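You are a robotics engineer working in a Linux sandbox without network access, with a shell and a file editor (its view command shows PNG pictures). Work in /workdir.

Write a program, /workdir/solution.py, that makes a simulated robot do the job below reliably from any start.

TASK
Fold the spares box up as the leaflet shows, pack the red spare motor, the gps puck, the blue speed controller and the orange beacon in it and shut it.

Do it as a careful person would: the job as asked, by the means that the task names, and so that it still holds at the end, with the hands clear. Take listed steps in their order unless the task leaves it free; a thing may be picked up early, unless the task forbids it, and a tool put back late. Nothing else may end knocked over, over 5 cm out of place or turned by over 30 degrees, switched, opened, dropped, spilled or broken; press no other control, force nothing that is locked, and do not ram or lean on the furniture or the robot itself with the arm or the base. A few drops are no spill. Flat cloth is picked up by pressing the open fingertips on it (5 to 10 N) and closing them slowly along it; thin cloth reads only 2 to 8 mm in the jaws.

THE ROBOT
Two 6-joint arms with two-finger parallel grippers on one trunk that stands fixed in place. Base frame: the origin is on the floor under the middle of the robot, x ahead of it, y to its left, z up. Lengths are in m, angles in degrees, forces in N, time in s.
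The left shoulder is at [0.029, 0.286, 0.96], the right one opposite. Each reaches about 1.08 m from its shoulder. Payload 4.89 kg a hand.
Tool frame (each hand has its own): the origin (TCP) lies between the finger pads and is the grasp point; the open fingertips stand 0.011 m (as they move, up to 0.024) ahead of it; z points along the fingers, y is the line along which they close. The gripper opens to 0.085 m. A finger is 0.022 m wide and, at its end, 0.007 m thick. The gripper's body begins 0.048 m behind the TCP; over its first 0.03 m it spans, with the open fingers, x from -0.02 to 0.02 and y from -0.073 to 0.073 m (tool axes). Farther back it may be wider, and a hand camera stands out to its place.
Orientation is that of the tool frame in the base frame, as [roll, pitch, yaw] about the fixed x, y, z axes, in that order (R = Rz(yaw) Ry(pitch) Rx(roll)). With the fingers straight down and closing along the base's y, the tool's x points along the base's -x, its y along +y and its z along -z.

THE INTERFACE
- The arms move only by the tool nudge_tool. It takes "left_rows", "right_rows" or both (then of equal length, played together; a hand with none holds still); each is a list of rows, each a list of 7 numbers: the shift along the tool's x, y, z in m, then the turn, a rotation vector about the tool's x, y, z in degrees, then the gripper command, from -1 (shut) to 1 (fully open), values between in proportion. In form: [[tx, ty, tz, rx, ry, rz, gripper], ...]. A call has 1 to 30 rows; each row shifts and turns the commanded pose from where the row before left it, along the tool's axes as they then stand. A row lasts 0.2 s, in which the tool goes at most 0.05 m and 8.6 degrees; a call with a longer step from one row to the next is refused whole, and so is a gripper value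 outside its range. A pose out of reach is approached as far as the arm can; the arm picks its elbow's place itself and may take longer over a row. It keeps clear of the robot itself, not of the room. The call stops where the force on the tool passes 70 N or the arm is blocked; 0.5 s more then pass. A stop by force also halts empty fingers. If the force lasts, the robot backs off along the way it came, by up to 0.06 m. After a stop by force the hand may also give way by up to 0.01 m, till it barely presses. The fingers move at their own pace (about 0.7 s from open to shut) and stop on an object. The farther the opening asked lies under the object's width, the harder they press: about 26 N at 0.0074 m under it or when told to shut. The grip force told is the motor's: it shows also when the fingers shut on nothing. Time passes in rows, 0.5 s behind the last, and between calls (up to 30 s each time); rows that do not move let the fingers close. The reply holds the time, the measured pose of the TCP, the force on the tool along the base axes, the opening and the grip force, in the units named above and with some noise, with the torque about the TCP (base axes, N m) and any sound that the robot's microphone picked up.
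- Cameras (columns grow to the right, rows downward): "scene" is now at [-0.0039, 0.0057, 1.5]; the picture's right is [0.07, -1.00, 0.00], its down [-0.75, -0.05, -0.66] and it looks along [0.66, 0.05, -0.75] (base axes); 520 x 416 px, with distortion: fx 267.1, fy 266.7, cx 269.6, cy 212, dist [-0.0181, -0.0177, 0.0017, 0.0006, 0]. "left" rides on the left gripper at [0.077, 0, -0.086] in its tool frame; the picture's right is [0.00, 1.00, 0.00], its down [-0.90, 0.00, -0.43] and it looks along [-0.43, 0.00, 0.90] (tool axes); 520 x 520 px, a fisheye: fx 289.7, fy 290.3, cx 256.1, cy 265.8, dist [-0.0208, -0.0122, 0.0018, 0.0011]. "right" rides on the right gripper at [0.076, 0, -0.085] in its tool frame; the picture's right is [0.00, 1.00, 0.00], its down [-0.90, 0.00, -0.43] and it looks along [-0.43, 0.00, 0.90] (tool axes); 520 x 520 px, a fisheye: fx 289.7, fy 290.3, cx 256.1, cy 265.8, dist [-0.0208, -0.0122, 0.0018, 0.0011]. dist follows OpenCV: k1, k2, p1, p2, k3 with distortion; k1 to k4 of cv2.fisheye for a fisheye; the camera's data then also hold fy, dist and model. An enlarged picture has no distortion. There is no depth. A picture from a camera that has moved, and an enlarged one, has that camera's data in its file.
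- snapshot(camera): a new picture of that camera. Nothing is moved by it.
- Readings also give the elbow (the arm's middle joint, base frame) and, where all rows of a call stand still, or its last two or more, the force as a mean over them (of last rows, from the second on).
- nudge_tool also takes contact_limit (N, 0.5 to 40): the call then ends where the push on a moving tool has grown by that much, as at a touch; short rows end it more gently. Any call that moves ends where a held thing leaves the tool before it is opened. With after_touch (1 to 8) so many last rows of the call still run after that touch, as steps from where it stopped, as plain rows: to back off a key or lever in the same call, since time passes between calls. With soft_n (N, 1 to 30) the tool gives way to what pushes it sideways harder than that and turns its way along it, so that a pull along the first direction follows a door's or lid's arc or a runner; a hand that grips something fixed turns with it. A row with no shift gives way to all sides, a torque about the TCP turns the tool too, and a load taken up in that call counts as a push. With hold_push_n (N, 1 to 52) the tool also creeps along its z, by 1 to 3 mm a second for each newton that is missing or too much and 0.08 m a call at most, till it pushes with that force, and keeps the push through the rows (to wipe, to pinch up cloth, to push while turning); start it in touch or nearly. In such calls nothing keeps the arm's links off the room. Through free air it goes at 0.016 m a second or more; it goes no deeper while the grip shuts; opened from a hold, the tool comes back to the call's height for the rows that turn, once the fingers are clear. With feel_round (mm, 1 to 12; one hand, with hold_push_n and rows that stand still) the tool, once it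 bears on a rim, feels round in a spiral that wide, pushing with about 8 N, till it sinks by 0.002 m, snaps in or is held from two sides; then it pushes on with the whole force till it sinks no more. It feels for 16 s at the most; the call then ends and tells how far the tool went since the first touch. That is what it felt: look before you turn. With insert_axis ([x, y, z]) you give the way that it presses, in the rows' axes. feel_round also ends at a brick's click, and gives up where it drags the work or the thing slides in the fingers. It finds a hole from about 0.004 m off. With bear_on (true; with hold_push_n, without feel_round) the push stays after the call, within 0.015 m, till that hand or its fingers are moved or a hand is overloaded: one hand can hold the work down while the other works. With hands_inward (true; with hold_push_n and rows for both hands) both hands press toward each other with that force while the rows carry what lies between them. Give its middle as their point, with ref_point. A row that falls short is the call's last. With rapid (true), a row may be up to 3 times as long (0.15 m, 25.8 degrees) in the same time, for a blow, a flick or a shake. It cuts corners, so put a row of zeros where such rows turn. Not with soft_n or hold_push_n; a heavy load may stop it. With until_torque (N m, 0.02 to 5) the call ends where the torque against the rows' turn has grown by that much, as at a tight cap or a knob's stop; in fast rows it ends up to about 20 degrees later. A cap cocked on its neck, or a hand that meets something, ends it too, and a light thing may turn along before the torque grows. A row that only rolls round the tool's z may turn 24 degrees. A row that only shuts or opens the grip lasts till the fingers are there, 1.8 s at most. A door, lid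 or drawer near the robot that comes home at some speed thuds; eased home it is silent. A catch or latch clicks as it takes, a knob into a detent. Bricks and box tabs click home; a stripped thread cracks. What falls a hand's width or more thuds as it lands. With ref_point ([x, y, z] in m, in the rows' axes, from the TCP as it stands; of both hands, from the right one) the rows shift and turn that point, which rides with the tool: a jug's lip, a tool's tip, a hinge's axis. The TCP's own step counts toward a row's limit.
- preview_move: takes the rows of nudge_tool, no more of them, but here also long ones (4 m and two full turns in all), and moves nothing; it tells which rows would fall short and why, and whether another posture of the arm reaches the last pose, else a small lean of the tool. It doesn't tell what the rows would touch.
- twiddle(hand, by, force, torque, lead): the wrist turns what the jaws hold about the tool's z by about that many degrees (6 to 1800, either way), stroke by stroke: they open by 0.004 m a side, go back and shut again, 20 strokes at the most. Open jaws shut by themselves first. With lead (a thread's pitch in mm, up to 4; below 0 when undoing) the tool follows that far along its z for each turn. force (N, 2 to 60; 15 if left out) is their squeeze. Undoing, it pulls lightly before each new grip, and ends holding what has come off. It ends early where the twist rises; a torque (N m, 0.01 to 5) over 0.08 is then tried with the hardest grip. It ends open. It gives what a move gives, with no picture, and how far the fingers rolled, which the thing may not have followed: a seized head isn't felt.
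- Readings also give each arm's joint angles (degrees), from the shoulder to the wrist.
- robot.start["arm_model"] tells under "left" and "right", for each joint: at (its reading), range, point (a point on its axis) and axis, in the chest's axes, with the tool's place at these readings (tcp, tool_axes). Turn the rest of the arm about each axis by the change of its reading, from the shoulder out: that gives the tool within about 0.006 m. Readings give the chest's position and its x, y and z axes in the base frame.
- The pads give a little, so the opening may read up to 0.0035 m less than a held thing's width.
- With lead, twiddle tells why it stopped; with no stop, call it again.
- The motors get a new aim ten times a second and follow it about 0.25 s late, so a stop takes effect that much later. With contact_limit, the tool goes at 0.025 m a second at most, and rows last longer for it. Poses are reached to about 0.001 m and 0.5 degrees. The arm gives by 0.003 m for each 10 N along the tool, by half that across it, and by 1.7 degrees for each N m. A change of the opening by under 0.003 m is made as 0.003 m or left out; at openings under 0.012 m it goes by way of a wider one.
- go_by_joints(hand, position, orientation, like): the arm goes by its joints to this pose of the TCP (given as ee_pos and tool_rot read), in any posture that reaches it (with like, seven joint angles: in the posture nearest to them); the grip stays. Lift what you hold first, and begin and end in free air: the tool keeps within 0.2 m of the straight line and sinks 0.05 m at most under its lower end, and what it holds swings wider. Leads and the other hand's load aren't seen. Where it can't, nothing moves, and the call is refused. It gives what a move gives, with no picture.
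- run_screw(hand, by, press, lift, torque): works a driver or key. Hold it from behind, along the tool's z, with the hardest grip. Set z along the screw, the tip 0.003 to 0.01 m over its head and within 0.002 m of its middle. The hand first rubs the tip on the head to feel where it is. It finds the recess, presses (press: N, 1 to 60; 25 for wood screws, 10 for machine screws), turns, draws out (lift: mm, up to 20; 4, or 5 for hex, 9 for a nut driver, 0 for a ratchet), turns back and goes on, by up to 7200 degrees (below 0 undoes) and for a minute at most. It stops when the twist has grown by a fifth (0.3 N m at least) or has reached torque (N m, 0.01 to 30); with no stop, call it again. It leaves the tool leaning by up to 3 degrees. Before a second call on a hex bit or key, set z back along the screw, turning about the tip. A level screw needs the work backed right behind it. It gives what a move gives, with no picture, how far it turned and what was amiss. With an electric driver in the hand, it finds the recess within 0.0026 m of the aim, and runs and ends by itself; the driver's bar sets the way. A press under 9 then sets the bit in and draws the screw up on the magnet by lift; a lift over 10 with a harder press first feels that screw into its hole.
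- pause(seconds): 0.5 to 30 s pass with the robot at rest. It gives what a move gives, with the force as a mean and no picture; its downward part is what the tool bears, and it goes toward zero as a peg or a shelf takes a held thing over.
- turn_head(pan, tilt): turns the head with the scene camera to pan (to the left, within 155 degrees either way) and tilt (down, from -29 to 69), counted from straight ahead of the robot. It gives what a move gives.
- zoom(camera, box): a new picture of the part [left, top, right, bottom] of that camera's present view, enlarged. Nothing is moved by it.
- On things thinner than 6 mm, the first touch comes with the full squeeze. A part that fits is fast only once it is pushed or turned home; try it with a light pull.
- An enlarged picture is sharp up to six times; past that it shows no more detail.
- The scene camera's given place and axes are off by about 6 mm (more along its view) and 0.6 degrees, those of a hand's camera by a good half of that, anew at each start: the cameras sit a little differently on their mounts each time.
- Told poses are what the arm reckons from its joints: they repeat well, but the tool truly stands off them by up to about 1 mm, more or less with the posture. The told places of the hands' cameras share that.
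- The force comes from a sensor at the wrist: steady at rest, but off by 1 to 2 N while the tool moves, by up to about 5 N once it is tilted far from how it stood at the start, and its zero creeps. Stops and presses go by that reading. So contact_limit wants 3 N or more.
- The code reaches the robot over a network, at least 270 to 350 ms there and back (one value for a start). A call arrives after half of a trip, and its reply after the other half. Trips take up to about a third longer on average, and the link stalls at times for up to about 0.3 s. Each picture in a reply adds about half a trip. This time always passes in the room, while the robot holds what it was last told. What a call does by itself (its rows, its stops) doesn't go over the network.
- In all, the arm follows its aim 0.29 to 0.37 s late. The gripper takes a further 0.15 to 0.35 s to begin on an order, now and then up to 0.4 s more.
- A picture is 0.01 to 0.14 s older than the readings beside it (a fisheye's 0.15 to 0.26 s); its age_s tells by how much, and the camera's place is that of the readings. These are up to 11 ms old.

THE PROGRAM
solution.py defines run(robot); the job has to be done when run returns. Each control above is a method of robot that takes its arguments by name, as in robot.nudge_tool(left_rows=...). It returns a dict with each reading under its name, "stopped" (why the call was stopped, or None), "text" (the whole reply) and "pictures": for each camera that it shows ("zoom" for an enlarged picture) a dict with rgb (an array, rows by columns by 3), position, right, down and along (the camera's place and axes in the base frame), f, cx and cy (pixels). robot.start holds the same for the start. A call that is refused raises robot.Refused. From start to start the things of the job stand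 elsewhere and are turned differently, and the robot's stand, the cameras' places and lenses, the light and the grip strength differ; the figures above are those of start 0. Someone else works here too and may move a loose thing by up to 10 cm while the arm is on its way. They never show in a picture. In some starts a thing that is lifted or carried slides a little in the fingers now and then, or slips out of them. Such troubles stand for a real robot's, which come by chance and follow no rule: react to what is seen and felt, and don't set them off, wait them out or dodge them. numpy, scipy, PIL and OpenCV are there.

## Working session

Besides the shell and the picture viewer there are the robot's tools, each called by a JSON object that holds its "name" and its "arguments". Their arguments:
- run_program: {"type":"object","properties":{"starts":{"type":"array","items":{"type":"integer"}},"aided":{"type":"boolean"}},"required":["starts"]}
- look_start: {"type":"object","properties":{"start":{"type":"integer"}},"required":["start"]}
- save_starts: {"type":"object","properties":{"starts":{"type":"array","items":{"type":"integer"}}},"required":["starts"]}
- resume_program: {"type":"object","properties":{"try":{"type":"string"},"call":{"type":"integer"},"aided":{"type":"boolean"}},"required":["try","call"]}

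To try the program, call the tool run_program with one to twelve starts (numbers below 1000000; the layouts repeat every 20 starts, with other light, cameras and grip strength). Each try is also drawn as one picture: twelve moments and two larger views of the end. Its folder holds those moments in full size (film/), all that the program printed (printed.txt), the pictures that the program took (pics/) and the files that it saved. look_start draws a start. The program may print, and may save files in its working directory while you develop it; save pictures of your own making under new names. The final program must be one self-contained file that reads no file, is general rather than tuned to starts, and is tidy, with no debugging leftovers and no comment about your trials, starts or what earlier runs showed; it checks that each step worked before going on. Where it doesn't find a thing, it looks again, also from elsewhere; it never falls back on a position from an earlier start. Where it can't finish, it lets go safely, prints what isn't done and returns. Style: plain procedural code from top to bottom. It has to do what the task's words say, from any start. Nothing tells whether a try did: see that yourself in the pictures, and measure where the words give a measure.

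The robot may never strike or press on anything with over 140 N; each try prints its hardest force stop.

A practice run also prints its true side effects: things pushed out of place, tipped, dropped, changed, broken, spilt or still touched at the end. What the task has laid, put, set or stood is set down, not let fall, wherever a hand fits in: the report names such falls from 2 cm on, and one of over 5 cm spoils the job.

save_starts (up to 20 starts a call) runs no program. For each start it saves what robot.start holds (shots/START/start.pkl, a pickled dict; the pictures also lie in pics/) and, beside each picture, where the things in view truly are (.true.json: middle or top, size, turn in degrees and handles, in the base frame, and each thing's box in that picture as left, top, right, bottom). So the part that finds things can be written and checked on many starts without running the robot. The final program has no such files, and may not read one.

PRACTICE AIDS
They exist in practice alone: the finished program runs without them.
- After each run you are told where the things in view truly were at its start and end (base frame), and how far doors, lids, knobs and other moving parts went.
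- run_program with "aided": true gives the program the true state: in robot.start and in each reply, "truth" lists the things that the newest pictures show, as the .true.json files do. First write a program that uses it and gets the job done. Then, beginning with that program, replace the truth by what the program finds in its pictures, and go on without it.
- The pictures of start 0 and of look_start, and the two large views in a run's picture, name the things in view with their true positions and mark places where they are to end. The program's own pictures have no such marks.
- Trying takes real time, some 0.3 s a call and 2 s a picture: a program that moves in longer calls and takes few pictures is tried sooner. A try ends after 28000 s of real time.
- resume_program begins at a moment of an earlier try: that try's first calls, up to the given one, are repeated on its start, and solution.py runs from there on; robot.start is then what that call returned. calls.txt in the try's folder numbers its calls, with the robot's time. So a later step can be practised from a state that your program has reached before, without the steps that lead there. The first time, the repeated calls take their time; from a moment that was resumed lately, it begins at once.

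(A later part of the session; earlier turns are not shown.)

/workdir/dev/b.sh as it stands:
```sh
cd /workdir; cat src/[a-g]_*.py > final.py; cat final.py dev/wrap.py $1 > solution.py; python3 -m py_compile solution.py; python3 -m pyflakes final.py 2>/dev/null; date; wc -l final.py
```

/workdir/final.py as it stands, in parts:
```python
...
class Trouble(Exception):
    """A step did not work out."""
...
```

```bash
cd /workdir; cat src/c_motion.py; cat src/a_head.py
```

```text
# ---------------------------------------------------------------- moving the hands

# A pose is (place of the TCP, rotation of the tool, opening). AIM holds each hand's commanded pose.
LINK = {'robot': None, 'reply': None, 'heard': ''}
AIM = {}


def call(control, **arguments):
    robot = LINK['robot']
    try:
        reply = getattr(robot, control)(**arguments)
    except robot.Refused as refusal:
        raise Trouble(f'{control} was refused: {refusal}')
    if 'left_ee_pos' in reply:
        LINK['reply'] = reply
    LINK['heard'] += ''.join(line for line in reply['text'].splitlines() if line.startswith('heard'))
    return reply


def measured(hand):
    reply = LINK['reply']
    return (1000 * np.array(reply[hand + '_ee_pos'], float),
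            Rotation.from_euler('xyz', reply[hand + '_tool_rot'], degrees=True).as_matrix())


def opening(hand):
    return 1000 * LINK['reply'][hand + '_gripper_width']


def force(hand):
    """The force on a hand, in the box's axes."""
    reply = LINK['reply']
    return np.array(reply.get(hand + '_mean force', reply[hand + '_contact_force']), float) @ axes(BOX)


def finger_length(width):
    """How far the fingertips stand ahead of the TCP at that opening."""
    return np.sqrt(57.1 ** 2 - (width / 2 - 5.5) ** 2) - 33


def upright(camera):
    """Fingers straight down, with the camera toward that azimuth."""
    c, s = unit(camera)
    return np.array([[c, s, 0], [s, -c, 0], [0, 0, -1.0]])


def leaning(toward, tilt, camera):
    """Like upright, with the gripper's body leaning toward an azimuth."""
    return turn([*(tilt * unit(toward + 90)), 0]) @ upright(camera)


def on_table(x, y, height, camera, width):
    """The upright pose whose fingertips are that high over a place of the table."""
    return np.array([x, y, BOX['z'] + height + finger_length(width)]), upright(camera), width


def at(point, R, spot=(0, 0, 0), width=SHUT):
    """The pose that puts a spot of the fingertips (tool axes, from their middle) on a box-frame point."""
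    tcp = np.array(point, float) - R @ (np.array(spot, float) + [0, 0, finger_length(width)])
    return origin(BOX) + axes(BOX) @ tcp, axes(BOX) @ R * [1, BOX['flip'], 1], width


def shifted(hand, by, width=None):
    place, R, now = AIM[hand]
    return place + axes(BOX) @ np.array(by, float), R, now if width is None else width


def tip_height(hand):
    place, R = measured(hand)
    return place[2] + R[2, 2] * finger_length(AIM[hand][2]) - BOX['z']


def between(a, b, t):
    return a[0] + (b[0] - a[0]) * t, a[1] @ turn(t * twist(a, b)), b[2]


def twist(a, b):
    return Rotation.from_matrix(a[1].T @ b[1]).as_rotvec(degrees=True)


def distance(a, b):
    return np.linalg.norm(b[0] - a[0]) + 5 * np.linalg.norm(twist(a, b))


def rows(start, path):
    return [[*(a[1].T @ (b[0] - a[0]) / 1000).tolist(), *twist(a, b).tolist(), float(2 * b[2] / OPEN - 1)]
            for a, b in zip([start] + path, path)]


def nearest_on(path, place):
    poses = [between(a, b, np.clip((place - a[0]) @ (b[0] - a[0]) / max(np.sum((b[0] - a[0]) ** 2), 1e-9), 0, 1))
             for a, b in zip(path, path[1:])]
    return min(poses, key=lambda pose: np.linalg.norm(pose[0] - place))


def move(ways, step=40.0, angle=8.0, still=0, **options):
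    """Moves hands together, each to a pose or through a list of poses. True if a touch ended it."""
    ways = {hand: [way] if isinstance(way, tuple) else way for hand, way in ways.items()}
    paths, last = {hand: [] for hand in ways}, {hand: AIM[hand] for hand in ways}
    for k in range(max(map(len, ways.values()))):
        goals = {hand: way[min(k, len(way) - 1)] for hand, way in ways.items()}
        n = max(1, int(np.ceil(max(max(np.linalg.norm(goals[h][0] - last[h][0]) / step,
                                       np.linalg.norm(twist(last[h], goals[h])) / angle) for h in ways) - 1e-6)))
        for hand in ways:
            paths[hand] += [between(last[hand], goals[hand], i / n) for i in range(1, n + 1)]
        last = goals
    paths = {hand: path + path[-1:] * still for hand, path in paths.items()}
    for first in range(0, len(next(iter(paths.values()))), 30):
        parts = {hand: path[first:first + 30] for hand, path in paths.items()}
        reply = call('nudge_tool', **{hand + '_rows': rows(AIM[hand], parts[hand]) for hand in ways}, **options)
        if reply['stopped'] and 'as was asked' in reply['stopped']:
            for hand in ways:
                AIM[hand] = nearest_on([AIM[hand]] + parts[hand], measured(hand)[0])
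            return True
        stop = reply['stopped'] or ('a pose was out of reach' if 'out of reach' in reply['text'] else '')
        if not stop:
            AIM.update({hand: parts[hand][-1] for hand in ways})
            continue
        take_stock()
        # Open fingers that spring back from a press look to the robot as if they had lost something.
        if 'left the tool' in stop and any(f'({h} hand)' in stop and AIM[h][2] > SHUT for h in HANDS):
            done = first + np.argmin(sum(np.array([distance(p, AIM[h]) for p in parts[h]]) for h in ways))
            return move({hand: paths[hand][done:] for hand in ways}, step, angle, **options)
        raise Trouble(stop.split(';')[0])
    return False


def rest(hand, rows_long=3):
    move({hand: AIM[hand]}, still=rows_long - 1)


def lean_and_roll(hand, R):
    """Splits an orientation into its lean and its camera's azimuth, counted within the wrist's range."""
    axis = np.cross([0, 0, -1], R[:, 2])
    lean = axis * np.degrees(np.arctan2(np.linalg.norm(axis), -R[2, 2])) / max(np.linalg.norm(axis), 1e-9)
    x = turn(-lean) @ R[:, 0]
    middle = 155 if hand == 'left' else -155
    return np.array([*lean, middle + wrap(np.degrees(np.arctan2(x[1], x[0])) - middle)])


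def swing(hand, a, b):
    """The way from one pose to another that keeps the wrist off its limit."""
    start, end = lean_and_roll(hand, a[1]), lean_and_roll(hand, b[1])
    n = int(max(np.linalg.norm(b[0] - a[0]) / 48, np.linalg.norm(end - start) / 8.3)) + 1
    way = []
    for t in np.arange(1, n + 1) / n:
        v = start + (end - start) * t
        way.append((a[0] + (b[0] - a[0]) * t, turn(v[:3]) @ upright(v[3]), b[2]))
    return way


def raised(pose, height):
    return np.array([*pose[0][:2], max(pose[0][2], BOX['z'] + height)]), pose[1], pose[2]


def overhead(hand, pose, height):
    """The pose raised to that height, and drawn in if the arm would not reach it up there."""
    place, R, width = raised(pose, height)
    out = np.append(place[:2] - SHOULDERS[hand], 0)
    return place - out * max(0, 1 - HIGH_REACH / np.linalg.norm(out)), R, width


def travel(goals, height, still=0):
    """Takes hands up to that height of the TCP, across, and down to their goals."""
    ups = {hand: overhead(hand, AIM[hand], height) for hand in goals}
    across = {hand: swing(hand, ups[hand], overhead(hand, goal, height)) for hand, goal in goals.items()}
    n = max(map(len, across.values()))
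    move({hand: [ups[hand]] + way + way[-1:] * (n - len(way)) + [goals[hand]] for hand, way in across.items()},
         step=49, angle=8.5, still=still)


def take_stock():
    """Forgets what presses and stops have done to the commanded poses."""
    for hand in HANDS:
        AIM[hand] = (*measured(hand), AIM[hand][2])


def parking():
    return {hand: on_table(*PARKING[hand], 240, 180, SHUT) for hand in HANDS}


def stand_aside():
    travel(parking(), 260)
    take_stock()


def low_edge(R):
    """The lowest spot of leaning fingertips."""
    return -11 * np.sign(round(R[2, 0], 3)), 0, 0


def hold_down(hand, newtons):
    """Lowers a hand that hovers just over the card, and leaves it bearing on it."""
    if not move({hand: shifted(hand, (0, 0, -17))}, step=2, contact_limit=4):
        raise Trouble('the holding hand met nothing')
    fingers = AIM[hand][1][:, 2] @ axes(BOX)
    push = np.array([0, 0, -0.8 * newtons])
    move({hand: shifted(hand, 0.2 * push + 0.23 * (push @ fingers) * fingers)}, step=4)
    move({hand: AIM[hand]}, still=3, hold_push_n=newtons, bear_on=True, insert_axis=(-AIM[hand][1][2]).tolist())


def touch_down(hand, depth):
    """Lowers a hand till it touches, by that much at most; returns the fingertips' height."""
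    if not move({hand: shifted(hand, (0, 0, -depth))}, step=2, contact_limit=3):
        raise Trouble('the fingers met nothing below them')
    return tip_height(hand)


def push_until(hand, direction, newtons, zero):
    """Shifts a hand that way till it pushes so hard; returns how far it went."""
    total = 0
    for _ in range(6):
        missing = newtons + (force(hand) - zero) @ direction
        if abs(missing) < 2:
            return total
        shift = np.clip(missing / 3.3, -3, 3)
        move({hand: shifted(hand, shift * np.array(direction))}, still=3)
        total += shift
    raise Trouble('the card did not stand against the finger')


"""Fold the spares box as its leaflet shows, pack the four spares in it and shut it.

Lengths are in mm and angles in degrees, except where they go to or come from the robot.
The box frame has its origin on the table under the middle of the box's floor, Y toward the
lid, X toward the robot and Z up. It is a mirror image when the lid lies to the left.
"""
import cv2
import numpy as np
from scipy.spatial.transform import Rotation

HANDS = ('left', 'right')
SHUT, OPEN = 0.0, 85.0
SHOULDERS = {'left': (60, 420), 'right': (60, -420)}    # where each arm's upright first axis stands
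LOW_REACH, HIGH_REACH = 885, 845                        # from there, at the table and well above it
PARKING = {'left': (450, 400), 'right': (450, -400)}
EASY_CAMERA = {'left': 165, 'right': -165}              # a hand camera's azimuth with the wrist near mid-range


class Trouble(Exception):
    """A step did not work out."""


def unit(degrees):
    return np.array([np.cos(np.radians(degrees)), np.sin(np.radians(degrees))])


def turn(vector):
    """Rotation matrix of a rotation vector in degrees."""
    return cv2.Rodrigues(np.radians(np.array(vector, float)))[0]


def wrap(degrees, period=360):
    return (degrees + period / 2) % period - period / 2


# ---------------------------------------------------------------- the shapes of the things

def mirrored(half):
    return half + [(-x, y) for x, y in reversed(half)]


def panel(parent, crease, away, outline):
    """A flat part that turns about a crease; its rim is sampled for matching with pictures."""
    corners = np.array(outline, float)
    rim, along = [], []
    for a, b in zip(corners, np.roll(corners, -1, 0)):
        length = np.linalg.norm(b - a)
        n = max(1, round(length / 5))
        rim += [a + (b - a) * (k + 0.5) / n for k in range(n)]
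        along += [(b - a) / length] * n
    return {'parent': parent, 'crease': np.array([*crease, 1.5]), 'axis': np.array([away[1], -away[0], 0]),
            'corners': corners, 'rim': np.array(rim), 'along': np.array(along)}


def blank_panels():
    """The cut of the box. Names ending in + lie toward the robot, those in - away from it."""
    tab = [(32, -178.2), (35, -181.2), (65, -181.2), (68, -178.2)]
    parts = {
        'floor': panel(None, (0, 76.6), (0, -1), mirrored([(91.5, -76.6), (91.5, 76.6)])),
        'front': panel('floor', (0, -76.6), (0, -1), mirrored([(91.5, -125.6), (91.5, -76.6)])),
        'top': panel('front', (0, -125.6), (0, -1), mirrored([(88, -132.5), (88, -125.6)])),
        'inner': panel('top', (0, -132.5), (0, -1), mirrored(tab + [(85, -178.2), (88, -132.5)])),
        'back': panel(None, (0, 76.6), (0, 1), mirrored([(89, 76.6), (89, 125.6)])),
        'lid': panel('back', (0, 125.6), (0, 1), mirrored([(87, 125.6), (87, 268.7)])),
        'flap': panel('lid', (0, 268.7), (0, 1), mirrored([(81, 268.7), (70, 308)]))}
    wing = [(87, 132), (101, 137.8), (113, 151), (122, 166), (127, 178), (127, 245), (87, 261)]
    for sx, a in ((1, '+'), (-1, '-')):
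        side = [(91.5, -73.2), (139.5, -73.2), (139.5, 73.2), (91.5, 73.2)]
        parts['side' + a] = panel('floor', (91.5 * sx, 0), (sx, 0), [(sx * x, y) for x, y in side])
        parts['wing' + a] = panel('lid', (87 * sx, 0), (sx, 0), [(sx * x, y) for x, y in wing])
        for sy, b, end in ((-1, 'front ear', 132), (1, 'back ear', 129.2)):
            ear = [(94.7, 73.2), (137.6, 73.2), (137.6, end - 19.3), (127.6, end), (94.7, end)]
            parts[b + a] = panel('side' + a, (0, 73.2 * sy), (0, sy), [(sx * x, sy * y) for x, y in ear])
    return parts


def block(length, width):
    return {'body': panel(None, (0, 0), (1, 0), mirrored([(length / 2, -width / 2), (length / 2, width / 2)]))}


def disc(diameter):
    return {'body': panel(None, (0, 0), (1, 0), [diameter / 2 * unit(a) for a in range(0, 360, 15)])}


# A thing holds its shape and all that is known of its place: x, y, z, yaw and its panels' angles.
BOX = {'name': 'spares box', 'panels': blank_panels(), 'height': 3, 'colour': 'card', 'z': 740.0, 'flip': 1}
BOX.update({name: 0.0 for name in BOX['panels']})
SPARES = [
    {'name': 'red spare motor', 'panels': disc(28), 'height': 16, 'size': (28, 28), 'colour': 'red'},
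    {'name': 'gps puck', 'panels': disc(48), 'height': 15, 'size': (48, 48), 'colour': 'white'},
    {'name': 'blue speed controller', 'panels': block(52, 28), 'height': 15, 'size': (52, 28), 'colour': 'blue'},
    {'name': 'orange beacon', 'panels': block(44, 30), 'height': 18, 'size': (44, 30), 'colour': 'orange'}]
TALLEST_SPARE = 22
THINNEST_HOLD = 2       # a motor that slides down in the fingers may stay caught by its shaft
TABLE = {}


def axes(thing):
    return turn([0, 0, thing['yaw']]) * [thing.get('flip', 1), 1, 1]


def origin(thing):
    return np.array([thing['x'], thing['y'], thing['z']])


def frames(thing):
    """For each panel the rotation and shift that take its flat outline to the base frame."""
    placed = {None: (axes(thing), origin(thing))}
    for name, part in thing['panels'].items():
        R, p = placed[part['parent']]
        fold = turn(thing.get(name, 0) * part['axis'])
        placed[name] = (R @ fold, p + R @ (part['crease'] - fold @ part['crease']))
    return placed


def surface(thing, key, slide=0):
    """Each panel's corners or rim points in the base frame, on its lower and on its upper face."""
    placed, out = frames(thing), []
    for name, part in thing['panels'].items():
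        R, p = placed[name]
        flat = part[key] + slide * part['along'] if slide else part[key]
        lower = flat @ R[:, :2].T + p
        out.append(np.stack([lower, lower + thing['height'] * R[:, 2]], 1))
    return out
```

View /workdir/runs/068_start430/film.png

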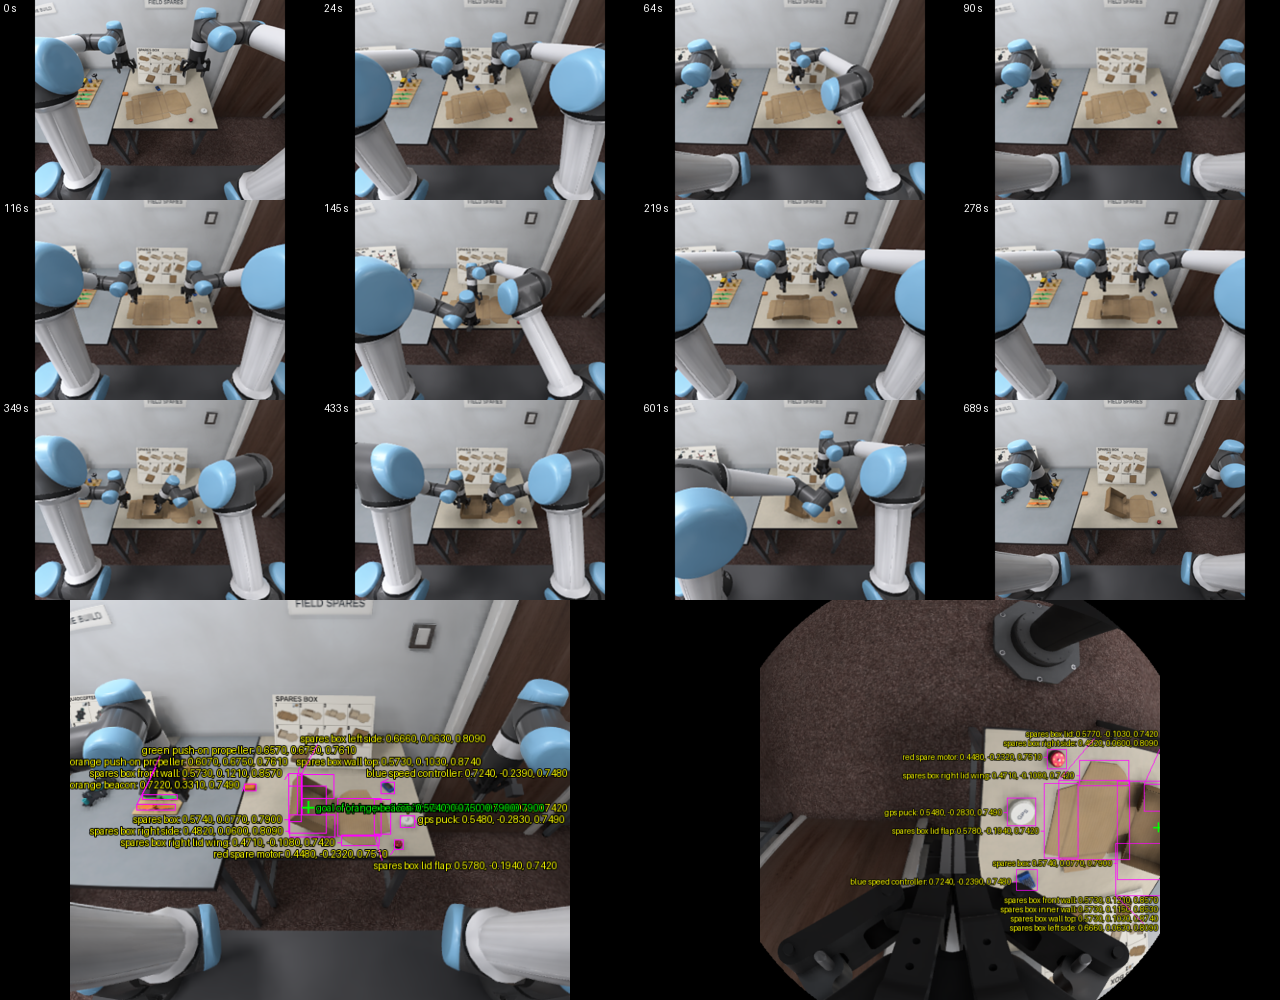

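```bash
cd /workdir; cat > /tmp/x_stop.py <<'E'
def pack_spares(): raise Trouble('dev stop')
def lower_tray(): raise SystemError('dev stop')
E
sh dev/b.sh /tmp/x_stop.py; cat dev/x_resume.py; sed -n 1,30p runs/068_start414/calls.txt | tr '\n' ';'; ls runs/068_start414/pics | grep png | head -30 | tr '\n' ' '; ls runs/068_start414/film; ls runs/068_start430/pics | grep png | tail -30 | tr '\n' ' '
```

```text
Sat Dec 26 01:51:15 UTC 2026
1438 final.py
def _restore(run,n):
    S=_pickle.loads(_STATE)
    BOX.update(S['BOX']); TABLE.update(S['TABLE']); ROLE.update(S['ROLE'])
    if 'TC' in S: TABLE['colour']=S['TC']['scene']
    for k in MOUNTS: MOUNTS[k][:]=S['MOUNTS'][k]
    for s,t in zip(SPARES,S['SPARES']): s.update(t)
    AIM.update(S['AIM']); take_stock(); LINK['heard']='click click'
    LINK['scene']=prepare(call('snapshot',camera='scene')['pictures']['scene'],'scene')
1 2.7 s nudge_tool;2 4.1 s turn_head;3 4.4 s snapshot;4 4.9 s zoom;5 8.2 s nudge_tool;6 8.5 s zoom;7 9.9 s nudge_tool;8 14.3 s nudge_tool;9 18.4 s nudge_tool;10 18.7 s snapshot;11 19.2 s snapshot;12 23.3 s nudge_tool;13 23.7 s snapshot;14 24.2 s snapshot;15 24.7 s zoom;16 29.3 s nudge_tool;17 29.7 s zoom;18 31.5 s nudge_tool;19 31.8 s zoom;20 35.1 s nudge_tool;21 35.4 s snapshot;22 36.8 s nudge_tool;23 40.6 s nudge_tool;24 43.3 s nudge_tool;25 45.3 s nudge_tool;26 47.1 s pause;27 49.6 s nudge_tool;28 52.0 s nudge_tool;29 53.5 s nudge_tool;30 56.4 s nudge_tool;000_left.png 000_right.png 000_scene.png 003_scene.png 004_zoom.png 006_zoom.png 012_left.png 013_right.png 015_left.png 017_right.png 018_zoom.png 021_zoom.png 023_zoom.png 026_right.png 039_zoom.png 040_zoom.png 043_zoom.png 051_scene.png 052_zoom.png 054_zoom.png 060_left.png 061_right.png 064_left.png 065_right.png 066_zoom.png 069_zoom.png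 071_zoom.png 072_zoom.png 075_zoom.png 081_zoom.png 00_0s.png
01_35s.png
02_74s.png
03_94s.png
04_133s.png
05_195s.png
06_278s.png
07_393s.png
08_543s.png
09_641s.png
10_750s.png
11_858s.png
239_right.png 242_zoom.png 256_zoom.png 257_left.png 258_right.png 260_zoom.png 277_zoom.png 278_left.png 279_right.png 281_zoom.png 283_zoom.png 284_zoom.png 286_zoom.png 297_zoom.png 298_left.png 299_right.png 301_zoom.png 303_zoom.png 304_zoom.png 307_zoom.png 318_zoom.png 319_left.png 320_right.png 322_zoom.png 324_zoom.png 325_zoom.png 327_zoom.png 338_zoom.png 339_left.png 340_right.png 
```

{"name": "run_program", "arguments": {"starts": [430,406,414], "aided": true}}

```text
start 430: the program ran to its end; ended at 683 s after 290 calls; force stops 0; side effects: none; picture: runs/069_start430/film.png
truly, at the start (base frame, m): spares box middle [0.6, 0.118, 0.741], turned -166.0 degrees; red spare motor middle [0.47, -0.177, 0.751], turned 29.0 degrees; spares box inside top [0.6, 0.117, 0.743], turned -166.0 degrees; gps puck middle [0.548, -0.283, 0.749], turned 141.0 degrees; blue speed controller middle [0.792, 0.065, 0.748], turned 31.0 degrees; orange beacon middle [0.722, 0.331, 0.749], turned -89.0 degrees; spares box left front ear middle [0.687, 0.246, 0.741], turned to -0.0 degrees (shut 90.0, open 0.0); spares box left side middle [0.712, 0.146, 0.741], turned to 0.0 degrees (shut 90.0, open 0.0); spares box wall top middle [0.568, 0.244, 0.741], turned to -0.0 degrees (shut 90.0, open 0.0); spares box front wall middle [0.575, 0.216, 0.741], turned to -0.0 degrees (shut 90.0, open 0.0); spares box inner wall middle [0.562, 0.27, 0.741], turned to 0.0 degrees (shut 90.0, open 0.0); spares box left back ear middle [0.737, 0.049, 0.741], turned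 to 0.0 degrees (shut 90.0, open 0.0); spares box right lid wing middle [0.546, -0.102, 0.741], turned to 0.0 degrees (shut 90.0, open 0.0); spares box right front ear middle [0.462, 0.189, 0.741], turned to -0.0 degrees (shut 90.0, open 0.0); spares box back wall middle [0.624, 0.02, 0.741], turned to -0.0 degrees (shut 90.0, open 0.0); spares box lid middle [0.647, -0.073, 0.741], turned to 0.0 degrees (shut 90.0, open 0.0)
truly, at the end (base frame, m): spares box middle [0.573, 0.077, 0.79], turned -180.0 degrees; red spare motor middle [0.449, -0.233, 0.751], turned 28.0 degrees; spares box inside top [0.573, 0.075, 0.79], turned -180.0 degrees; gps puck middle [0.548, -0.283, 0.749], turned 141.0 degrees; blue speed controller middle [0.724, -0.239, 0.748], turned 31.0 degrees; orange beacon middle [0.722, 0.331, 0.749], turned -89.0 degrees; spares box wall top middle [0.573, 0.103, 0.875], turned to 87.1 degrees (shut 90.0, open 0.0); spares box front wall middle [0.572, 0.121, 0.858], turned to 89.4 degrees (shut 90.0, open 0.0); spares box inner wall middle [0.572, 0.115, 0.854], turned to 92.1 degrees (shut 90.0, open 0.0); spares box left side middle [0.665, 0.062, 0.809], turned to 89.0 degrees (shut 90.0, open 0.0); spares box right side middle [0.481, 0.061, 0.809], turned to 89.2 degrees (shut 90.0, open 0.0); spares box right lid wing middle [0.491, -0.106, 0.76], turned to 101.8 degrees (shut 90.0, open 0.0); spares box left lid wing middle [0.657, -0.105, 0.76], turned to 101.8 degrees (shut 90.0, open 0.0); spares box lid middle [0.574, -0.103, 0.741], turned to -0.0 degrees (shut 90.0, open 0.0); spares box lid flap middle [0.575, -0.185, 0.758], turned to 56.3 degrees (shut 90.0, open 0.0); spares box right back ear middle [0.509, 0.003, 0.762],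 turned to 86.2 degrees (shut 90.0, open 0.0)
truly, parts that move: spares box left front ear turns from 90 (shut) to 0 (open) degrees: -0 at the start, -27.9 to 151.4 on the way, 89.6 at the end; spares box left side turns from 90 (shut) to 0 (open) degrees: 0 at the start, 0 to 146.6 on the way, 89 at the end; spares box wall top turns from 90 (shut) to 0 (open) degrees: -0 at the start, -0 to 98.5 on the way, 87.1 at the end; spares box front wall turns from 90 (shut) to 0 (open) degrees: -0 at the start, -0.2 to 90.6 on the way, 89.4 at the end; spares box inner wall turns from 90 (shut) to 0 (open) degrees: 0 at the start, 0 to 107.7 on the way, 92.1 at the end; spares box left back ear turns from 90 (shut) to 0 (open) degrees: 0 at the start, -27.9 to 149.4 on the way, 86.1 at the end; spares box right lid wing turns from 90 (shut) to 0 (open) degrees: 0 at the start, 0 to 170.8 on the way, 101.8 at the end; spares box right front ear turns from 90 (shut) to 0 (open) degrees: -0 at the start, -37.5 to 151.5 on the way, 89.6 at the end
[84] It did not work to fold a side up.
ts)
    ~~~~~~^^^^^^^^^^^^
  File "solution.py", line 1521, in lower_tray
    def lower_tray(): raise SystemError('dev stop')
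                      ^^^^^^^^^^^^^^^^^^^^^^^^^^^^^
SystemError: dev stop

end t 681.5

start 406: the program ran to its end; ended at 662 s after 310 calls; force stops 0; side effects: none; picture: runs/069_start406/film.png
truly, at the start (base frame, m): spares box middle [0.461, -0.039, 0.741], turned 149.0 degrees; red spare motor middle [0.598, -0.256, 0.751], turned -74.0 degrees; spares box inside top [0.461, -0.041, 0.743], turned 149.0 degrees; gps puck middle [0.732, -0.276, 0.749], turned 4.0 degrees; blue speed controller middle [0.605, 0.256, 0.748], turned 28.0 degrees; orange beacon middle [0.663, 0.155, 0.749], turned 29.0 degrees; spares box left back ear middle [0.508, -0.186, 0.741], turned to 0.0 degrees (shut 90.0, open 0.0); gps mast middle [0.777, 0.517, 0.79], turned 90.0 degrees; spares box left lid wing middle [0.447, -0.265, 0.741], turned to 0.0 degrees (shut 90.0, open 0.0); spares box left side middle [0.561, -0.1, 0.741], turned to 0.0 degrees (shut 90.0, open 0.0); gold thumb nut middle [0.712, 0.515, 0.759], turned 90.0 degrees; spares box left front ear middle [0.614, -0.012, 0.741], turned to -0.0 degrees (shut 90.0, open 0.0); spares box back wall middle [0.409, -0.126, 0.741], turned to -0.0 degrees (shut 90.0, open 0.0); gold thumb nut middle [0.712, 0.573, 0.759], turned 90.0 degrees; spares box lid middle [0.359, -0.207, 0.741], turned to -0.0 degrees (shut 90.0, open 0.0); orange push-on propeller middle [0.657, 0.575, 0.761], turned 0.0 degrees
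truly, at the end (base frame, m): spares box middle [0.508, 0.015, 0.79], turned -180.0 degrees; red spare motor middle [0.617, -0.3, 0.751], turned -74.0 degrees; spares box inside top [0.508, 0.013, 0.79], turned -180.0 degrees; gps puck middle [0.732, -0.276, 0.749], turned 4.0 degrees; blue speed controller middle [0.605, 0.256, 0.748], turned 28.0 degrees; orange beacon middle [0.371, 0.222, 0.749], turned 30.0 degrees; spares box wall top middle [0.508, 0.041, 0.874], turned to 87.9 degrees (shut 90.0, open 0.0); spares box front wall middle [0.508, 0.059, 0.857], turned to 89.4 degrees (shut 90.0, open 0.0); spares box inner wall middle [0.508, 0.054, 0.853], turned to 91.3 degrees (shut 90.0, open 0.0); spares box right side middle [0.416, -0.001, 0.809], turned to 89.8 degrees (shut 90.0, open 0.0); spares box left side middle [0.599, 0.0, 0.809], turned to 89.9 degrees (shut 90.0, open 0.0); spares box right lid wing middle [0.424, -0.169, 0.76], turned to 99.8 degrees (shut 90.0, open 0.0); spares box lid middle [0.508, -0.165, 0.741], turned to -0.0 degrees (shut 90.0, open 0.0); spares box left lid wing middle [0.591, -0.168, 0.76], turned to 101.9 degrees (shut 90.0, open 0.0); spares box lid flap middle [0.508, -0.248, 0.758], turned to 56.4 degrees (shut 90.0, open 0.0); spares box right back ear middle [0.444, -0.058, 0.762], turned to 87.8 degrees (shut 90.0, open 0.0)
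truly, parts that move: spares box left back ear turns from 90 (shut) to 0 (open) degrees: 0 at the start, -30.4 to 149.4 on the way, 86 at the end; spares box left lid wing turns from 90 (shut) to 0 (open) degrees: 0 at the start, 0 to 171.2 on the way, 101.9 at the end; spares box left side turns from 90 (shut) to 0 (open) degrees: 0 at the start, 0 to 147.4 on the way, 89.9 at the end; spares box left front ear turns from 90 (shut) to 0 (open) degrees: -0 at the start, -30.5 to 149.3 on the way, 89.6 at the end; spares box back wall turns from 90 (shut) to 0 (open) degrees: -0 at the start, -0.6 to 87.9 on the way, 38.8 at the end; spares box lid turns from 90 (shut) to 0 (open) degrees: -0 at the start, -0.1 to 0.8 on the way, -0 at the end; spares box lid flap turns from 90 (shut) to 0 (open) degrees: 0 at the start, 0 to 97.6 on the way, 56.4 at the end; spares box front wall turns from 90 (shut) to 0 (open) degrees: -0 at the start, -0.2 to 90.6 on the way, 89.4 at the end
[37] While making room: the grip missed the orange beacon.
ts)
    ~~~~~~^^^^^^^^^^^^
  File "solution.py", line 1521, in lower_tray
    def lower_tray(): raise SystemError('dev stop')
                      ^^^^^^^^^^^^^^^^^^^^^^^^^^^^^
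SystemError: dev stop

end t 660.0

start 414: the program ran to its end; ended at 571 s after 257 calls; force stops 0; side effects: none; picture: runs/069_start414/film.png
truly, at the start (base frame, m): spares box middle [0.47, 0.108, 0.741], turned -164.0 degrees; red spare motor middle [0.415, -0.203, 0.751], turned -156.0 degrees; spares box inside top [0.47, 0.106, 0.743], turned -164.0 degrees; gps puck middle [0.704, -0.019, 0.749], turned -48.0 degrees; blue speed controller middle [0.432, 0.338, 0.748], turned -117.0 degrees; orange beacon middle [0.587, 0.344, 0.749], turned 146.0 degrees; spares box inner wall middle [0.427, 0.259, 0.741], turned to -0.0 degrees (shut 90.0, open 0.0); spares box lid flap middle [0.548, -0.17, 0.741], turned to 0.0 degrees (shut 90.0, open 0.0); spares box wall top middle [0.435, 0.232, 0.741], turned to -0.0 degrees (shut 90.0, open 0.0); spares box left front ear middle [0.554, 0.238, 0.741], turned to -0.0 degrees (shut 90.0, open 0.0); spares box left lid wing middle [0.626, -0.056, 0.741], turned to 0.0 degrees (shut 90.0, open 0.0); spares box lid middle [0.523, -0.082, 0.741], turned to 0.0 degrees (shut 90.0, open 0.0); spares box front wall middle [0.442, 0.205, 0.741], turned to -0.0 degrees (shut 90.0, open 0.0); spares box right lid wing middle [0.422, -0.113, 0.741], turned to 0.0 degrees (shut 90.0, open 0.0); box leaflet middle [0.868, -0.02, 0.873], turned -89.0 degrees; spares box left back ear middle [0.609, 0.042, 0.741], turned to 0.0 degrees (shut 90.0, open 0.0)
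truly, at the end (base frame, m): spares box middle [0.507, 0.049, 0.79], turned 180.0 degrees; red spare motor middle [0.381, -0.239, 0.751], turned -155.0 degrees; spares box inside top [0.507, 0.047, 0.79], turned 180.0 degrees; gps puck middle [0.704, -0.019, 0.749], turned -48.0 degrees; blue speed controller middle [0.432, 0.338, 0.748], turned -117.0 degrees; orange beacon middle [0.587, 0.344, 0.749], turned 146.0 degrees; spares box wall top middle [0.507, 0.075, 0.875], turned to 87.4 degrees (shut 90.0, open 0.0); spares box front wall middle [0.507, 0.093, 0.858], turned to 89.4 degrees (shut 90.0, open 0.0); spares box inner wall middle [0.507, 0.087, 0.854], turned to 91.7 degrees (shut 90.0, open 0.0); spares box left side middle [0.599, 0.034, 0.809], turned to 89.8 degrees (shut 90.0, open 0.0); spares box right side middle [0.416, 0.034, 0.809], turned to 89.9 degrees (shut 90.0, open 0.0); spares box right lid wing middle [0.423, -0.133, 0.76], turned to 101.2 degrees (shut 90.0, open 0.0); spares box left lid wing middle [0.59, -0.134, 0.76], turned to 100.9 degrees (shut 90.0, open 0.0); spares box lid middle [0.507, -0.131, 0.741], turned to -0.0 degrees (shut 90.0, open 0.0); spares box lid flap middle [0.507, -0.213, 0.758], turned to 55.7 degrees (shut 90.0, open 0.0); spares box right back ear middle [0.443, -0.024, 0.761], turned to 86.2 degrees (shut 90.0, open 0.0)
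truly, parts that move: spares box inner wall turns from 90 (shut) to 0 (open) degrees: -0 at the start, -0 to 109.3 on the way, 91.7 at the end; spares box lid flap turns from 90 (shut) to 0 (open) degrees: 0 at the start, 0 to 96.5 on the way, 55.7 at the end; spares box wall top turns from 90 (shut) to 0 (open) degrees: -0 at the start, -0 to 98.5 on the way, 87.4 at the end; spares box left front ear turns from 90 (shut) to 0 (open) degrees: -0 at the start, -27.2 to 151.8 on the way, 89.6 at the end; spares box left lid wing turns from 90 (shut) to 0 (open) degrees: 0 at the start, 0 to 170 on the way, 100.9 at the end; spares box lid turns from 90 (shut) to 0 (open) degrees: 0 at the start, -0.1 to 0.9 on the way, -0 at the end; spares box front wall turns from 90 (shut) to 0 (open) degrees: -0 at the start, -0.2 to 90.6 on the way, 89.4 at the end; spares box right lid wing turns from 90 (shut) to 0 (open) degrees: 0 at the start, 0 to 169.9 on the way, 101.2 at the end
ts)
    ~~~~~~^^^^^^^^^^^^
  File "solution.py", line 1521, in lower_tray
    def lower_tray(): raise SystemError('dev stop')
                      ^^^^^^^^^^^^^^^^^^^^^^^^^^^^^
SystemError: dev stop

end t 569.4
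```

```bash
cd /workdir; L=runs/069_start430/log.txt; grep -n -E "CALIB|left|SURVEY|hold_down|meet_edge|push_until|fold_flap|touch_down|PRINT" $L | grep -v -E "fold_ears|tuck|press_tabs" | cut -c1-220 | sed -n 1,130p
```

```text
4:[8 14] touch_down:581<feel_table:716 |l 0.4,-1.7,3.2 e 0.4,-1.6,0.0 F 1.0,-0.0,1.6 w0 True
7:[15 24] CALIB at 601,117,-166.2 z739.8 ERR -0.5,1.5 max 1.9
8:[15 24] scene 2.5,5.3,-3.0,0.0,-0.3,-0.2 left -0.6,-3.3,2.1,0.2,-0.3,0.1 right -0.9,0.8,5.0,-0.4,-0.2,-0.3
11:[17 30] TABLE {'middle': array([632.,   0.]), 'half': array([220., 348.]), 'colour': array([0.02391897, 0.07661001, 5.020655  ], dtype=float32), 'near': np.float64(412.0), 'right': np.float64(-348.0), 'left': np.float
63:[67 127] CALIB at 569,92,-179.8 z739.8 ERR -0.4,1.1 max 1.2
64:[67 127] scene 2.5,4.4,-3.1,0.0,-0.3,-0.2 left -0.3,-3.2,2.0,0.2,-0.3,0.0 right -1.2,0.7,4.8,-0.4,-0.2,-0.4
67:[70 135] approach:688<fold_flap:1065 |l 156.7,-0.3,7.8 e 0.3,-0.2,-0.2 F -0.6,-0.4,0.1 w0 |r -31.2,-0.3,16.9 e -0.8,-0.3,-0.6 F 0.9,-0.4,0.9 w85
68:[71 138] hold_down:571<fold_flap:1066 |r -31.1,0.1,9.2 e -0.6,0.1,0.0 F -0.4,0.3,1.4 w85 True
69:[72 140] hold_down:575<fold_flap:1066 |r -30.8,-0.3,8.6 e -3.6,-0.3,11.9 F 0.4,4.1,27.6 w86
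70:[73 141] hold_down:576<fold_flap:1066 |r -30.8,-0.4,8.4 e -3.5,-0.4,11.7 F 3.4,6.0,38.7 w86
71:[74 143] rest:506<meet_edge:1049 |l 157.0,-0.2,8.2 e 0.6,-0.1,0.2 F -0.5,-0.4,-0.1 w0 |r F 4.3,6.4,41.8
72:[75 145] touch_down:581<meet_edge:1051 |l 156.6,-0.6,0.3 e 0.2,-0.5,0.0 F 0.0,0.0,-0.3 w0 |r F 3.9,6.1,42.3 True
73:[76 148] meet_edge:1052<fold_flap:1068 |l 152.0,-0.0,0.3 e 2.5,0.0,-0.0 F 6.5,-0.8,0.6 w0 |r F 3.8,5.9,41.4
74:[77 149] push_until:594<meet_edge:1053 |l 151.8,-0.0,0.3 e 4.0,0.0,-0.0 F 10.9,-1.2,2.7 w0 |r F 3.2,5.6,41.0
75:[78 154] fold_flap:1073<fold_side:1083 |l 68.8,-0.1,21.7 e 1.0,0.0,0.1 F 0.2,-0.6,0.2 w0 |r F 3.2,5.3,41.3
76:[80 166] fold_flap:1075<fold_side:1083 |l 150.6,-0.8,41.2 e -0.1,-0.8,-0.8 F -0.4,-0.9,-0.4 w0 |r F 3.2,4.6,40.8
78:[84 171] SURVEY ['side+', 'front ear+', 'back ear+'] q0 at 569,93,-179.8 z739.8 side+ 0/1 frontE+ -0/? backE+ 0/? ERR -0.9,0.9 max 1.2
79:[84 171] PRINT It did not work to fold a side up.
91:[92 188] approach:688<fold_flap:1065 |l 155.0,0.1,7.5 e -1.4,0.1,-0.5 F 0.1,-0.5,-0.1 w0 |r -31.8,2.1,14.9 e -1.4,2.0,-2.7 F 0.6,-0.2,0.3 w85
92:[93 190] hold_down:571<fold_flap:1066 |r -31.8,2.0,9.4 e -1.3,2.0,0.0 F -0.5,-0.3,1.6 w85 True
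93:[94 192] hold_down:575<fold_flap:1066 |r -31.5,1.9,8.6 e -4.3,1.8,11.7 F 0.4,4.0,27.9 w86
94:[95 194] hold_down:576<fold_flap:1066 |r -31.6,1.8,8.4 e -4.3,1.7,11.5 F 3.6,6.0,39.1 w86
95:[96 197] rest:506<meet_edge:1049 |l 155.2,0.5,7.4 e -1.2,0.5,-0.6 F 0.1,-0.5,-0.0 w0 |r F 4.5,6.3,42.0
96:[97 199] touch_down:581<meet_edge:1051 |l 155.0,-0.2,0.4 e -1.4,-0.2,0.0 F 0.8,-0.1,-0.1 w0 |r F 4.1,6.5,41.8 True
97:[98 201] meet_edge:1052<fold_flap:1068 |l 151.9,0.1,0.0 e 2.3,0.1,-0.4 F 10.0,-1.2,0.9 w0 |r F 3.6,5.7,41.4
98:[99 203] push_until:594<meet_edge:1053 |l 151.8,0.1,0.0 e 3.0,0.1,-0.4 F 13.7,-1.2,4.3 w0 |r F 0.5,3.0,40.5
99:[100 208] fold_flap:1073<fold_side:1083 |l 70.6,0.3,25.4 e 2.6,0.3,3.8 F 14.9,-3.7,11.4 w0 |r F 0.0,3.0,40.5
100:[102 218] fold_flap:1075<fold_side:1083 |l 149.3,-0.3,41.1 e -1.4,-0.3,-0.9 F 0.3,-0.2,-1.4 w0 |r F 0.5,2.7,41.2
102:[106 224] SURVEY ['side+', 'front ear+', 'back ear+'] q0 at 568,93,-179.7 z739.8 side+ 88/88 frontE+ -18/-18 backE+ -17/-18 ERR -0.9,0.9 max 1.1
105:[109 233] approach:688<fold_flap:1065 |l 29.8,1.0,18.1 e -0.6,0.9,0.5 F -0.9,-1.3,-0.6 w85 |r -155.2,-0.6,9.3 e 1.3,-0.5,1.3 F -0.7,0.6,0.4 w0
106:[110 235] hold_down:571<fold_flap:1066 |l 29.4,1.1,9.1 e -1.0,1.0,0.0 F -0.9,-0.5,-0.2 w85 True
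107:[111 237] hold_down:575<fold_flap:1066 |l 28.3,1.1,8.2 e 1.2,1.1,11.6 F 10.5,-2.9,25.4 w86
108:[112 239] hold_down:576<fold_flap:1066 |l 28.1,1.3,8.0 e 1.1,1.3,11.4 F 9.7,-5.1,38.8 w86
109:[113 241] rest:506<meet_edge:1049 |l F 9.2,-5.4,41.9 |r -155.0,-0.9,9.7 e 1.5,-0.7,1.7 F -0.7,0.3,0.4 w0
110:[114 244] touch_down:581<meet_edge:1051 |l F 8.8,-4.7,41.8 |r -155.2,-0.9,0.9 e 1.3,-0.8,0.0 F 0.3,0.1,1.9 w0 True
111:[115 246] meet_edge:1052<fold_flap:1068 |l F 8.9,-4.9,42.0 |r -151.8,-0.8,1.4 e -2.0,-0.7,0.5 F -9.7,-0.6,0.6 w0
112:[116 248] push_until:594<meet_edge:1053 |l F 9.0,-4.7,42.1 |r -151.7,-0.7,2.0 e -3.0,-0.6,1.1 F -12.5,-1.3,0.4 w0
113:[117 253] fold_flap:1073<fold_side:1083 |l F 8.3,-4.3,41.8 |r -71.7,-0.3,27.2 e -3.4,-0.0,5.6 F -12.3,-0.5,7.9 w0
114:[119 263] fold_flap:1075<fold_side:1083 |l F 8.4,-3.8,41.7 |r -148.3,-0.4,41.6 e 2.5,-0.3,-0.4 F 0.1,0.8,0.6 w0
116:[123 269] SURVEY ['side-', 'front ear-', 'back ear-'] q0 at 570,92,-179.8 z739.8 side+ 88/88 frontE+ -18/-18 backE+ -17/-18 side- 87/86 frontE- -13/-12 backE- -12/-12 ERR -1.3,0.8 max 1.8
132:[143 328] SURVEY ['side+', 'side-', 'front ear+', 'front ear-'] q0 at 570,92,-179.8 z739.8 side+ 89/88 frontE+ 88/87 backE+ -17/-18 side- 87/87 frontE- 92/89 backE- -12/-12 ERR -0.7,1.3 max 1.4
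148:[163 388] SURVEY ['side+', 'side-', 'back ear+', 'back ear-'] q0 at 571,92,-179.8 z739.8 side+ 89/88 frontE+ 88/87 backE+ 88/87 side- 88/87 frontE- 92/89 backE- 89/87 ERR -1.2,1.3 max 1.5
152:[167 397] hold_down:571<fold_front:1122 |r 0.6,18.0,8.5 e 0.6,-0.1,0.0 F -1.1,1.1,1.3 w85 True
153:[168 399] hold_down:575<fold_front:1122 |r -0.3,17.5,7.6 e -0.3,2.3,11.5 F 2.5,8.6,27.1 w86
154:[169 401] hold_down:576<fold_front:1122 |r -0.4,17.3,7.4 e -0.5,2.1,11.3 F 5.0,9.9,37.5 w86
155:[170 404] rest:506<meet_edge:1049 |l -1.2,-198.1,7.7 e -1.1,-0.6,-0.3 F 0.5,-0.2,-0.1 w0 |r F 5.2,9.5,40.2
156:[171 406] touch_down:581<meet_edge:1051 |l -1.3,-197.8,0.1 e -1.2,-0.3,0.0 F 1.2,-0.8,1.0 w0 |r F 4.6,8.8,39.7 True
157:[172 408] meet_edge:1052<fold_front:1123 |l -1.1,-192.4,0.1 e -1.1,-3.6,-0.0 F 1.2,-10.9,0.4 w0 |r F 4.4,9.3,40.0
167:[185 434] SURVEY ['front', 'top'] q0 at 571,93,-179.7 z739.8 front 53/52 top 55/57 inner 19/17 side+ 87/88 frontE+ 88/88 backE+ 88/? side- 87/87 frontE- 92/89 backE- 89/87 ERR -0.8,1.2 max 1.5
189:[209 487] SURVEY ['front'] q0 at 572,93,-179.8 z739.8 front 90/90 top 88/79 inner 91/100 side+ 90/89 frontE+ 90/90 backE+ 88/87 side- 90/89 frontE- 90/90 backE- 89/? ERR -1.6,1.4 max 2.1
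197:[218 500] SURVEY ['front'] q0 at 572,93,-179.8 z739.8 front 90/89 top 88/87 inner 91/92 side+ 90/89 frontE+ 90/90 backE+ 88/? side- 90/89 frontE- 90/90 backE- 89/87 ERR -1.5,1.4 max 1.9
201:[222 510] hold_down:571<fold_back:1190 |r -0.1,99.6,10.5 e -0.0,-0.0,0.0 F -0.7,1.5,1.1 w0 True
202:[223 511] hold_down:575<fold_back:1190 |r -0.4,99.1,10.0 e -0.3,2.3,7.5 F 4.3,7.6,19.4 w0
203:[224 513] hold_down:576<fold_back:1190 |r -0.5,99.1,9.8 e -0.4,2.4,7.2 F 6.2,8.5,27.0 w0
206:[227 519] push_until:594<fold_back:1194 |l -0.1,-90.6,6.8 e 0.0,-3.7,0.8 F 0.1,-10.0,1.1 w0 |r F 6.2,8.6,29.0
211:[235 539] SURVEY ['floor'] q0 at 573,94,-179.7 z739.8 front 90/89 top 88/87 inner 91/92 side+ 90/89 frontE+ 90/90 backE+ 88/86 side- 90/89 frontE- 90/90 backE- 89/86 tilt 39/39 ERR -1.3,1.4 max 2.0
214:[238 548] approach:688<fold_flap:1065 |l 56.1,205.2,18.3 e 0.6,0.1,0.9 F -1.0,-0.2,-0.8 w55 |r -144.6,210.9,9.2 e -0.7,-0.2,1.2 F -1.1,-0.2,0.2 w0
215:[239 550] hold_down:571<fold_flap:1066 |l 56.2,205.1,8.6 e 0.7,0.0,0.0 F -1.6,-0.9,-0.6 w55 True
216:[240 553] hold_down:575<fold_flap:1066 |l 55.1,206.0,7.3 e 3.0,1.1,11.2 F 5.7,-2.4,21.9 w57
217:[241 556] hold_down:576<fold_flap:1066 |l 55.0,206.2,7.2 e 3.0,1.3,10.9 F 8.2,-5.8,39.1 w58
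218:[242 558] rest:506<meet_edge:1049 |l F 8.6,-6.1,42.0 |r -144.5,210.9,9.7 e -0.5,-0.2,1.7 F -1.1,-0.1,0.6 w0
219:[243 561] touch_down:581<meet_edge:1051 |l F 8.2,-5.8,41.9 |r -145.3,211.1,0.8 e -1.3,0.0,0.0 F 0.8,0.1,1.2 w0 True
220:[244 563] meet_edge:1052<fold_flap:1068 |l F 8.3,-5.9,42.0 |r -138.9,211.5,0.6 e -1.8,0.4,-0.2 F -3.1,-0.0,0.0 w0
221:[245 565] push_until:594<meet_edge:1053 |l F 8.5,-5.9,42.2 |r -138.8,211.8,1.5 e -4.5,0.7,0.7 F -10.2,-0.1,-0.3 w0
222:[246 567] push_until:594<meet_edge:1053 |l F 8.6,-5.9,42.2 |r -138.8,211.8,1.6 e -5.6,0.7,0.8 F -13.3,-0.2,-0.3 w0
223:[247 572] fold_flap:1073<fold_wing:1207 |l F 8.1,-5.9,42.2 |r -67.6,211.6,8.9 e -1.0,0.6,1.5 F -3.0,0.9,3.6 w0
224:[249 582] fold_flap:1075<fold_wing:1207 |l F 7.4,-5.7,41.9 |r -140.7,210.8,36.8 e -0.6,-0.3,-0.1 F 0.2,0.2,0.1 w0
227:[254 588] SURVEY ['floor', 'wing-'] q0 at 573,94,-179.7 z739.8 front 90/89 top 88/87 inner 91/92 side+ 90/89 frontE+ 90/90 backE+ 88/? side- 90/89 wing- 103/102 frontE- 90/90 backE- 89/86 tilt 39/39 ERR -1.2,1.2 max 
230:[257 598] approach:688<fold_flap:1065 |l 143.3,210.4,6.2 e -0.8,-0.5,-1.8 F 0.5,-0.5,-0.7 w0 |r -23.5,206.1,19.2 e 0.5,1.1,0.9 F -0.8,-0.2,-0.3 w55
231:[258 601] hold_down:571<fold_flap:1066 |r -23.2,206.3,10.2 e 0.8,1.3,0.0 F -0.5,0.0,1.3 w55 True
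232:[259 603] hold_down:575<fold_flap:1066 |r -22.6,206.1,9.1 e -2.1,1.1,10.9 F -1.4,1.2,27.9 w57
233:[260 605] hold_down:576<fold_flap:1066 |r -22.8,205.3,8.7 e -2.5,0.2,10.4 F 1.7,1.5,39.2 w57
234:[261 607] rest:506<meet_edge:1049 |l 143.8,210.3,6.6 e -0.2,-0.6,-1.4 F 0.4,-0.4,-0.8 w0 |r F 1.9,1.4,42.1
235:[262 609] touch_down:581<meet_edge:1051 |l 143.5,210.2,0.3 e -0.5,-0.7,0.0 F 0.7,-0.0,-0.5 w0 |r F 1.9,0.7,41.9 True
236:[263 611] meet_edge:1052<fold_flap:1068 |l 138.7,210.1,0.0 e 1.6,-0.8,-0.3 F 5.0,-0.7,1.9 w0 |r F 1.5,1.0,41.7
237:[264 613] push_until:594<meet_edge:1053 |l 138.6,210.1,0.1 e 3.9,-0.8,-0.2 F 12.0,-1.0,1.4 w0 |r F 1.1,0.9,41.4
238:[265 618] fold_flap:1073<fold_wing:1207 |l 66.2,210.3,8.4 e -0.3,-0.7,1.0 F 1.4,0.4,2.2 w0 |r F 1.2,1.0,41.8
239:[267 630] fold_flap:1075<fold_wing:1207 |l 139.4,210.4,36.6 e -0.7,-0.5,-0.3 F -0.4,-0.5,-0.8 w0 |r F 1.4,0.8,41.8
242:[272 637] SURVEY ['floor', 'wing+'] q0 at 573,94,-179.7 z739.8 front 90/89 top 88/87 inner 91/92 side+ 90/89 wing+ 104/102 frontE+ 90/90 backE+ 88/? side- 90/89 wing- 103/102 frontE- 90/90 backE- 89/? tilt 39/39 ERR 
245:[275 644] approach:688<fold_flap:1065 |l 0.6,151.5,13.8 e 0.6,0.7,-0.1 F 0.0,0.1,0.3 w55 |r 0.5,324.6,7.8 e 0.3,-0.4,-0.2 F -0.8,1.2,0.4 w0
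246:[276 647] hold_down:571<fold_flap:1066 |l 0.8,151.3,5.0 e 0.8,0.5,0.0 F 0.5,0.2,0.0 w55 True
247:[277 649] hold_down:575<fold_flap:1066 |l -0.0,151.6,3.8 e -0.1,-0.5,13.0 F 4.5,-6.3,28.7 w57
248:[278 652] hold_down:576<fold_flap:1066 |l -0.4,151.6,3.4 e -0.5,-0.5,12.6 F 6.2,-7.9,40.7 w58
249:[279 654] rest:506<meet_edge:1049 |l F 6.7,-8.1,43.1 |r 0.8,324.2,7.6 e 0.7,-0.8,-0.4 F -0.4,0.7,0.4 w0
250:[280 656] touch_down:581<meet_edge:1051 |l F 6.7,-8.1,42.9 |r 0.0,324.7,0.5 e -0.1,-0.3,0.0 F -0.1,1.2,2.5 w0 True
251:[281 658] meet_edge:1052<fold_flap:1068 |l F 6.6,-8.2,42.9 |r -0.1,319.4,0.6 e -0.2,1.4,0.1 F -0.5,3.7,2.4 w0
252:[282 660] push_until:594<meet_edge:1053 |l F 6.7,-8.4,43.0 |r -0.1,319.3,0.6 e -0.1,4.1,0.1 F -1.5,11.7,2.5 w0
253:[283 665] fold_flap:1073<fold_lid_flap:1213 |l F 6.3,-8.1,42.9 |r 0.1,276.3,33.0 e 0.0,0.5,0.4 F 0.2,4.1,1.2 w0
254:[285 676] fold_flap:1075<fold_lid_flap:1213 |l F 5.9,-7.5,42.8 |r 0.5,320.9,36.7 e 0.5,-0.3,0.3 F -1.1,0.0,-0.3 w0
257:[290 682] SURVEY ['floor', 'flap'] q0 at 574,93,-179.7 z739.8 front 90/89 top 88/87 inner 91/92 flap 57/? side+ 90/89 wing+ 104/102 frontE+ 90/90 backE+ 88/? side- 90/89 wing- 103/102 frontE- 90/90 backE- 89/? tilt 3
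```

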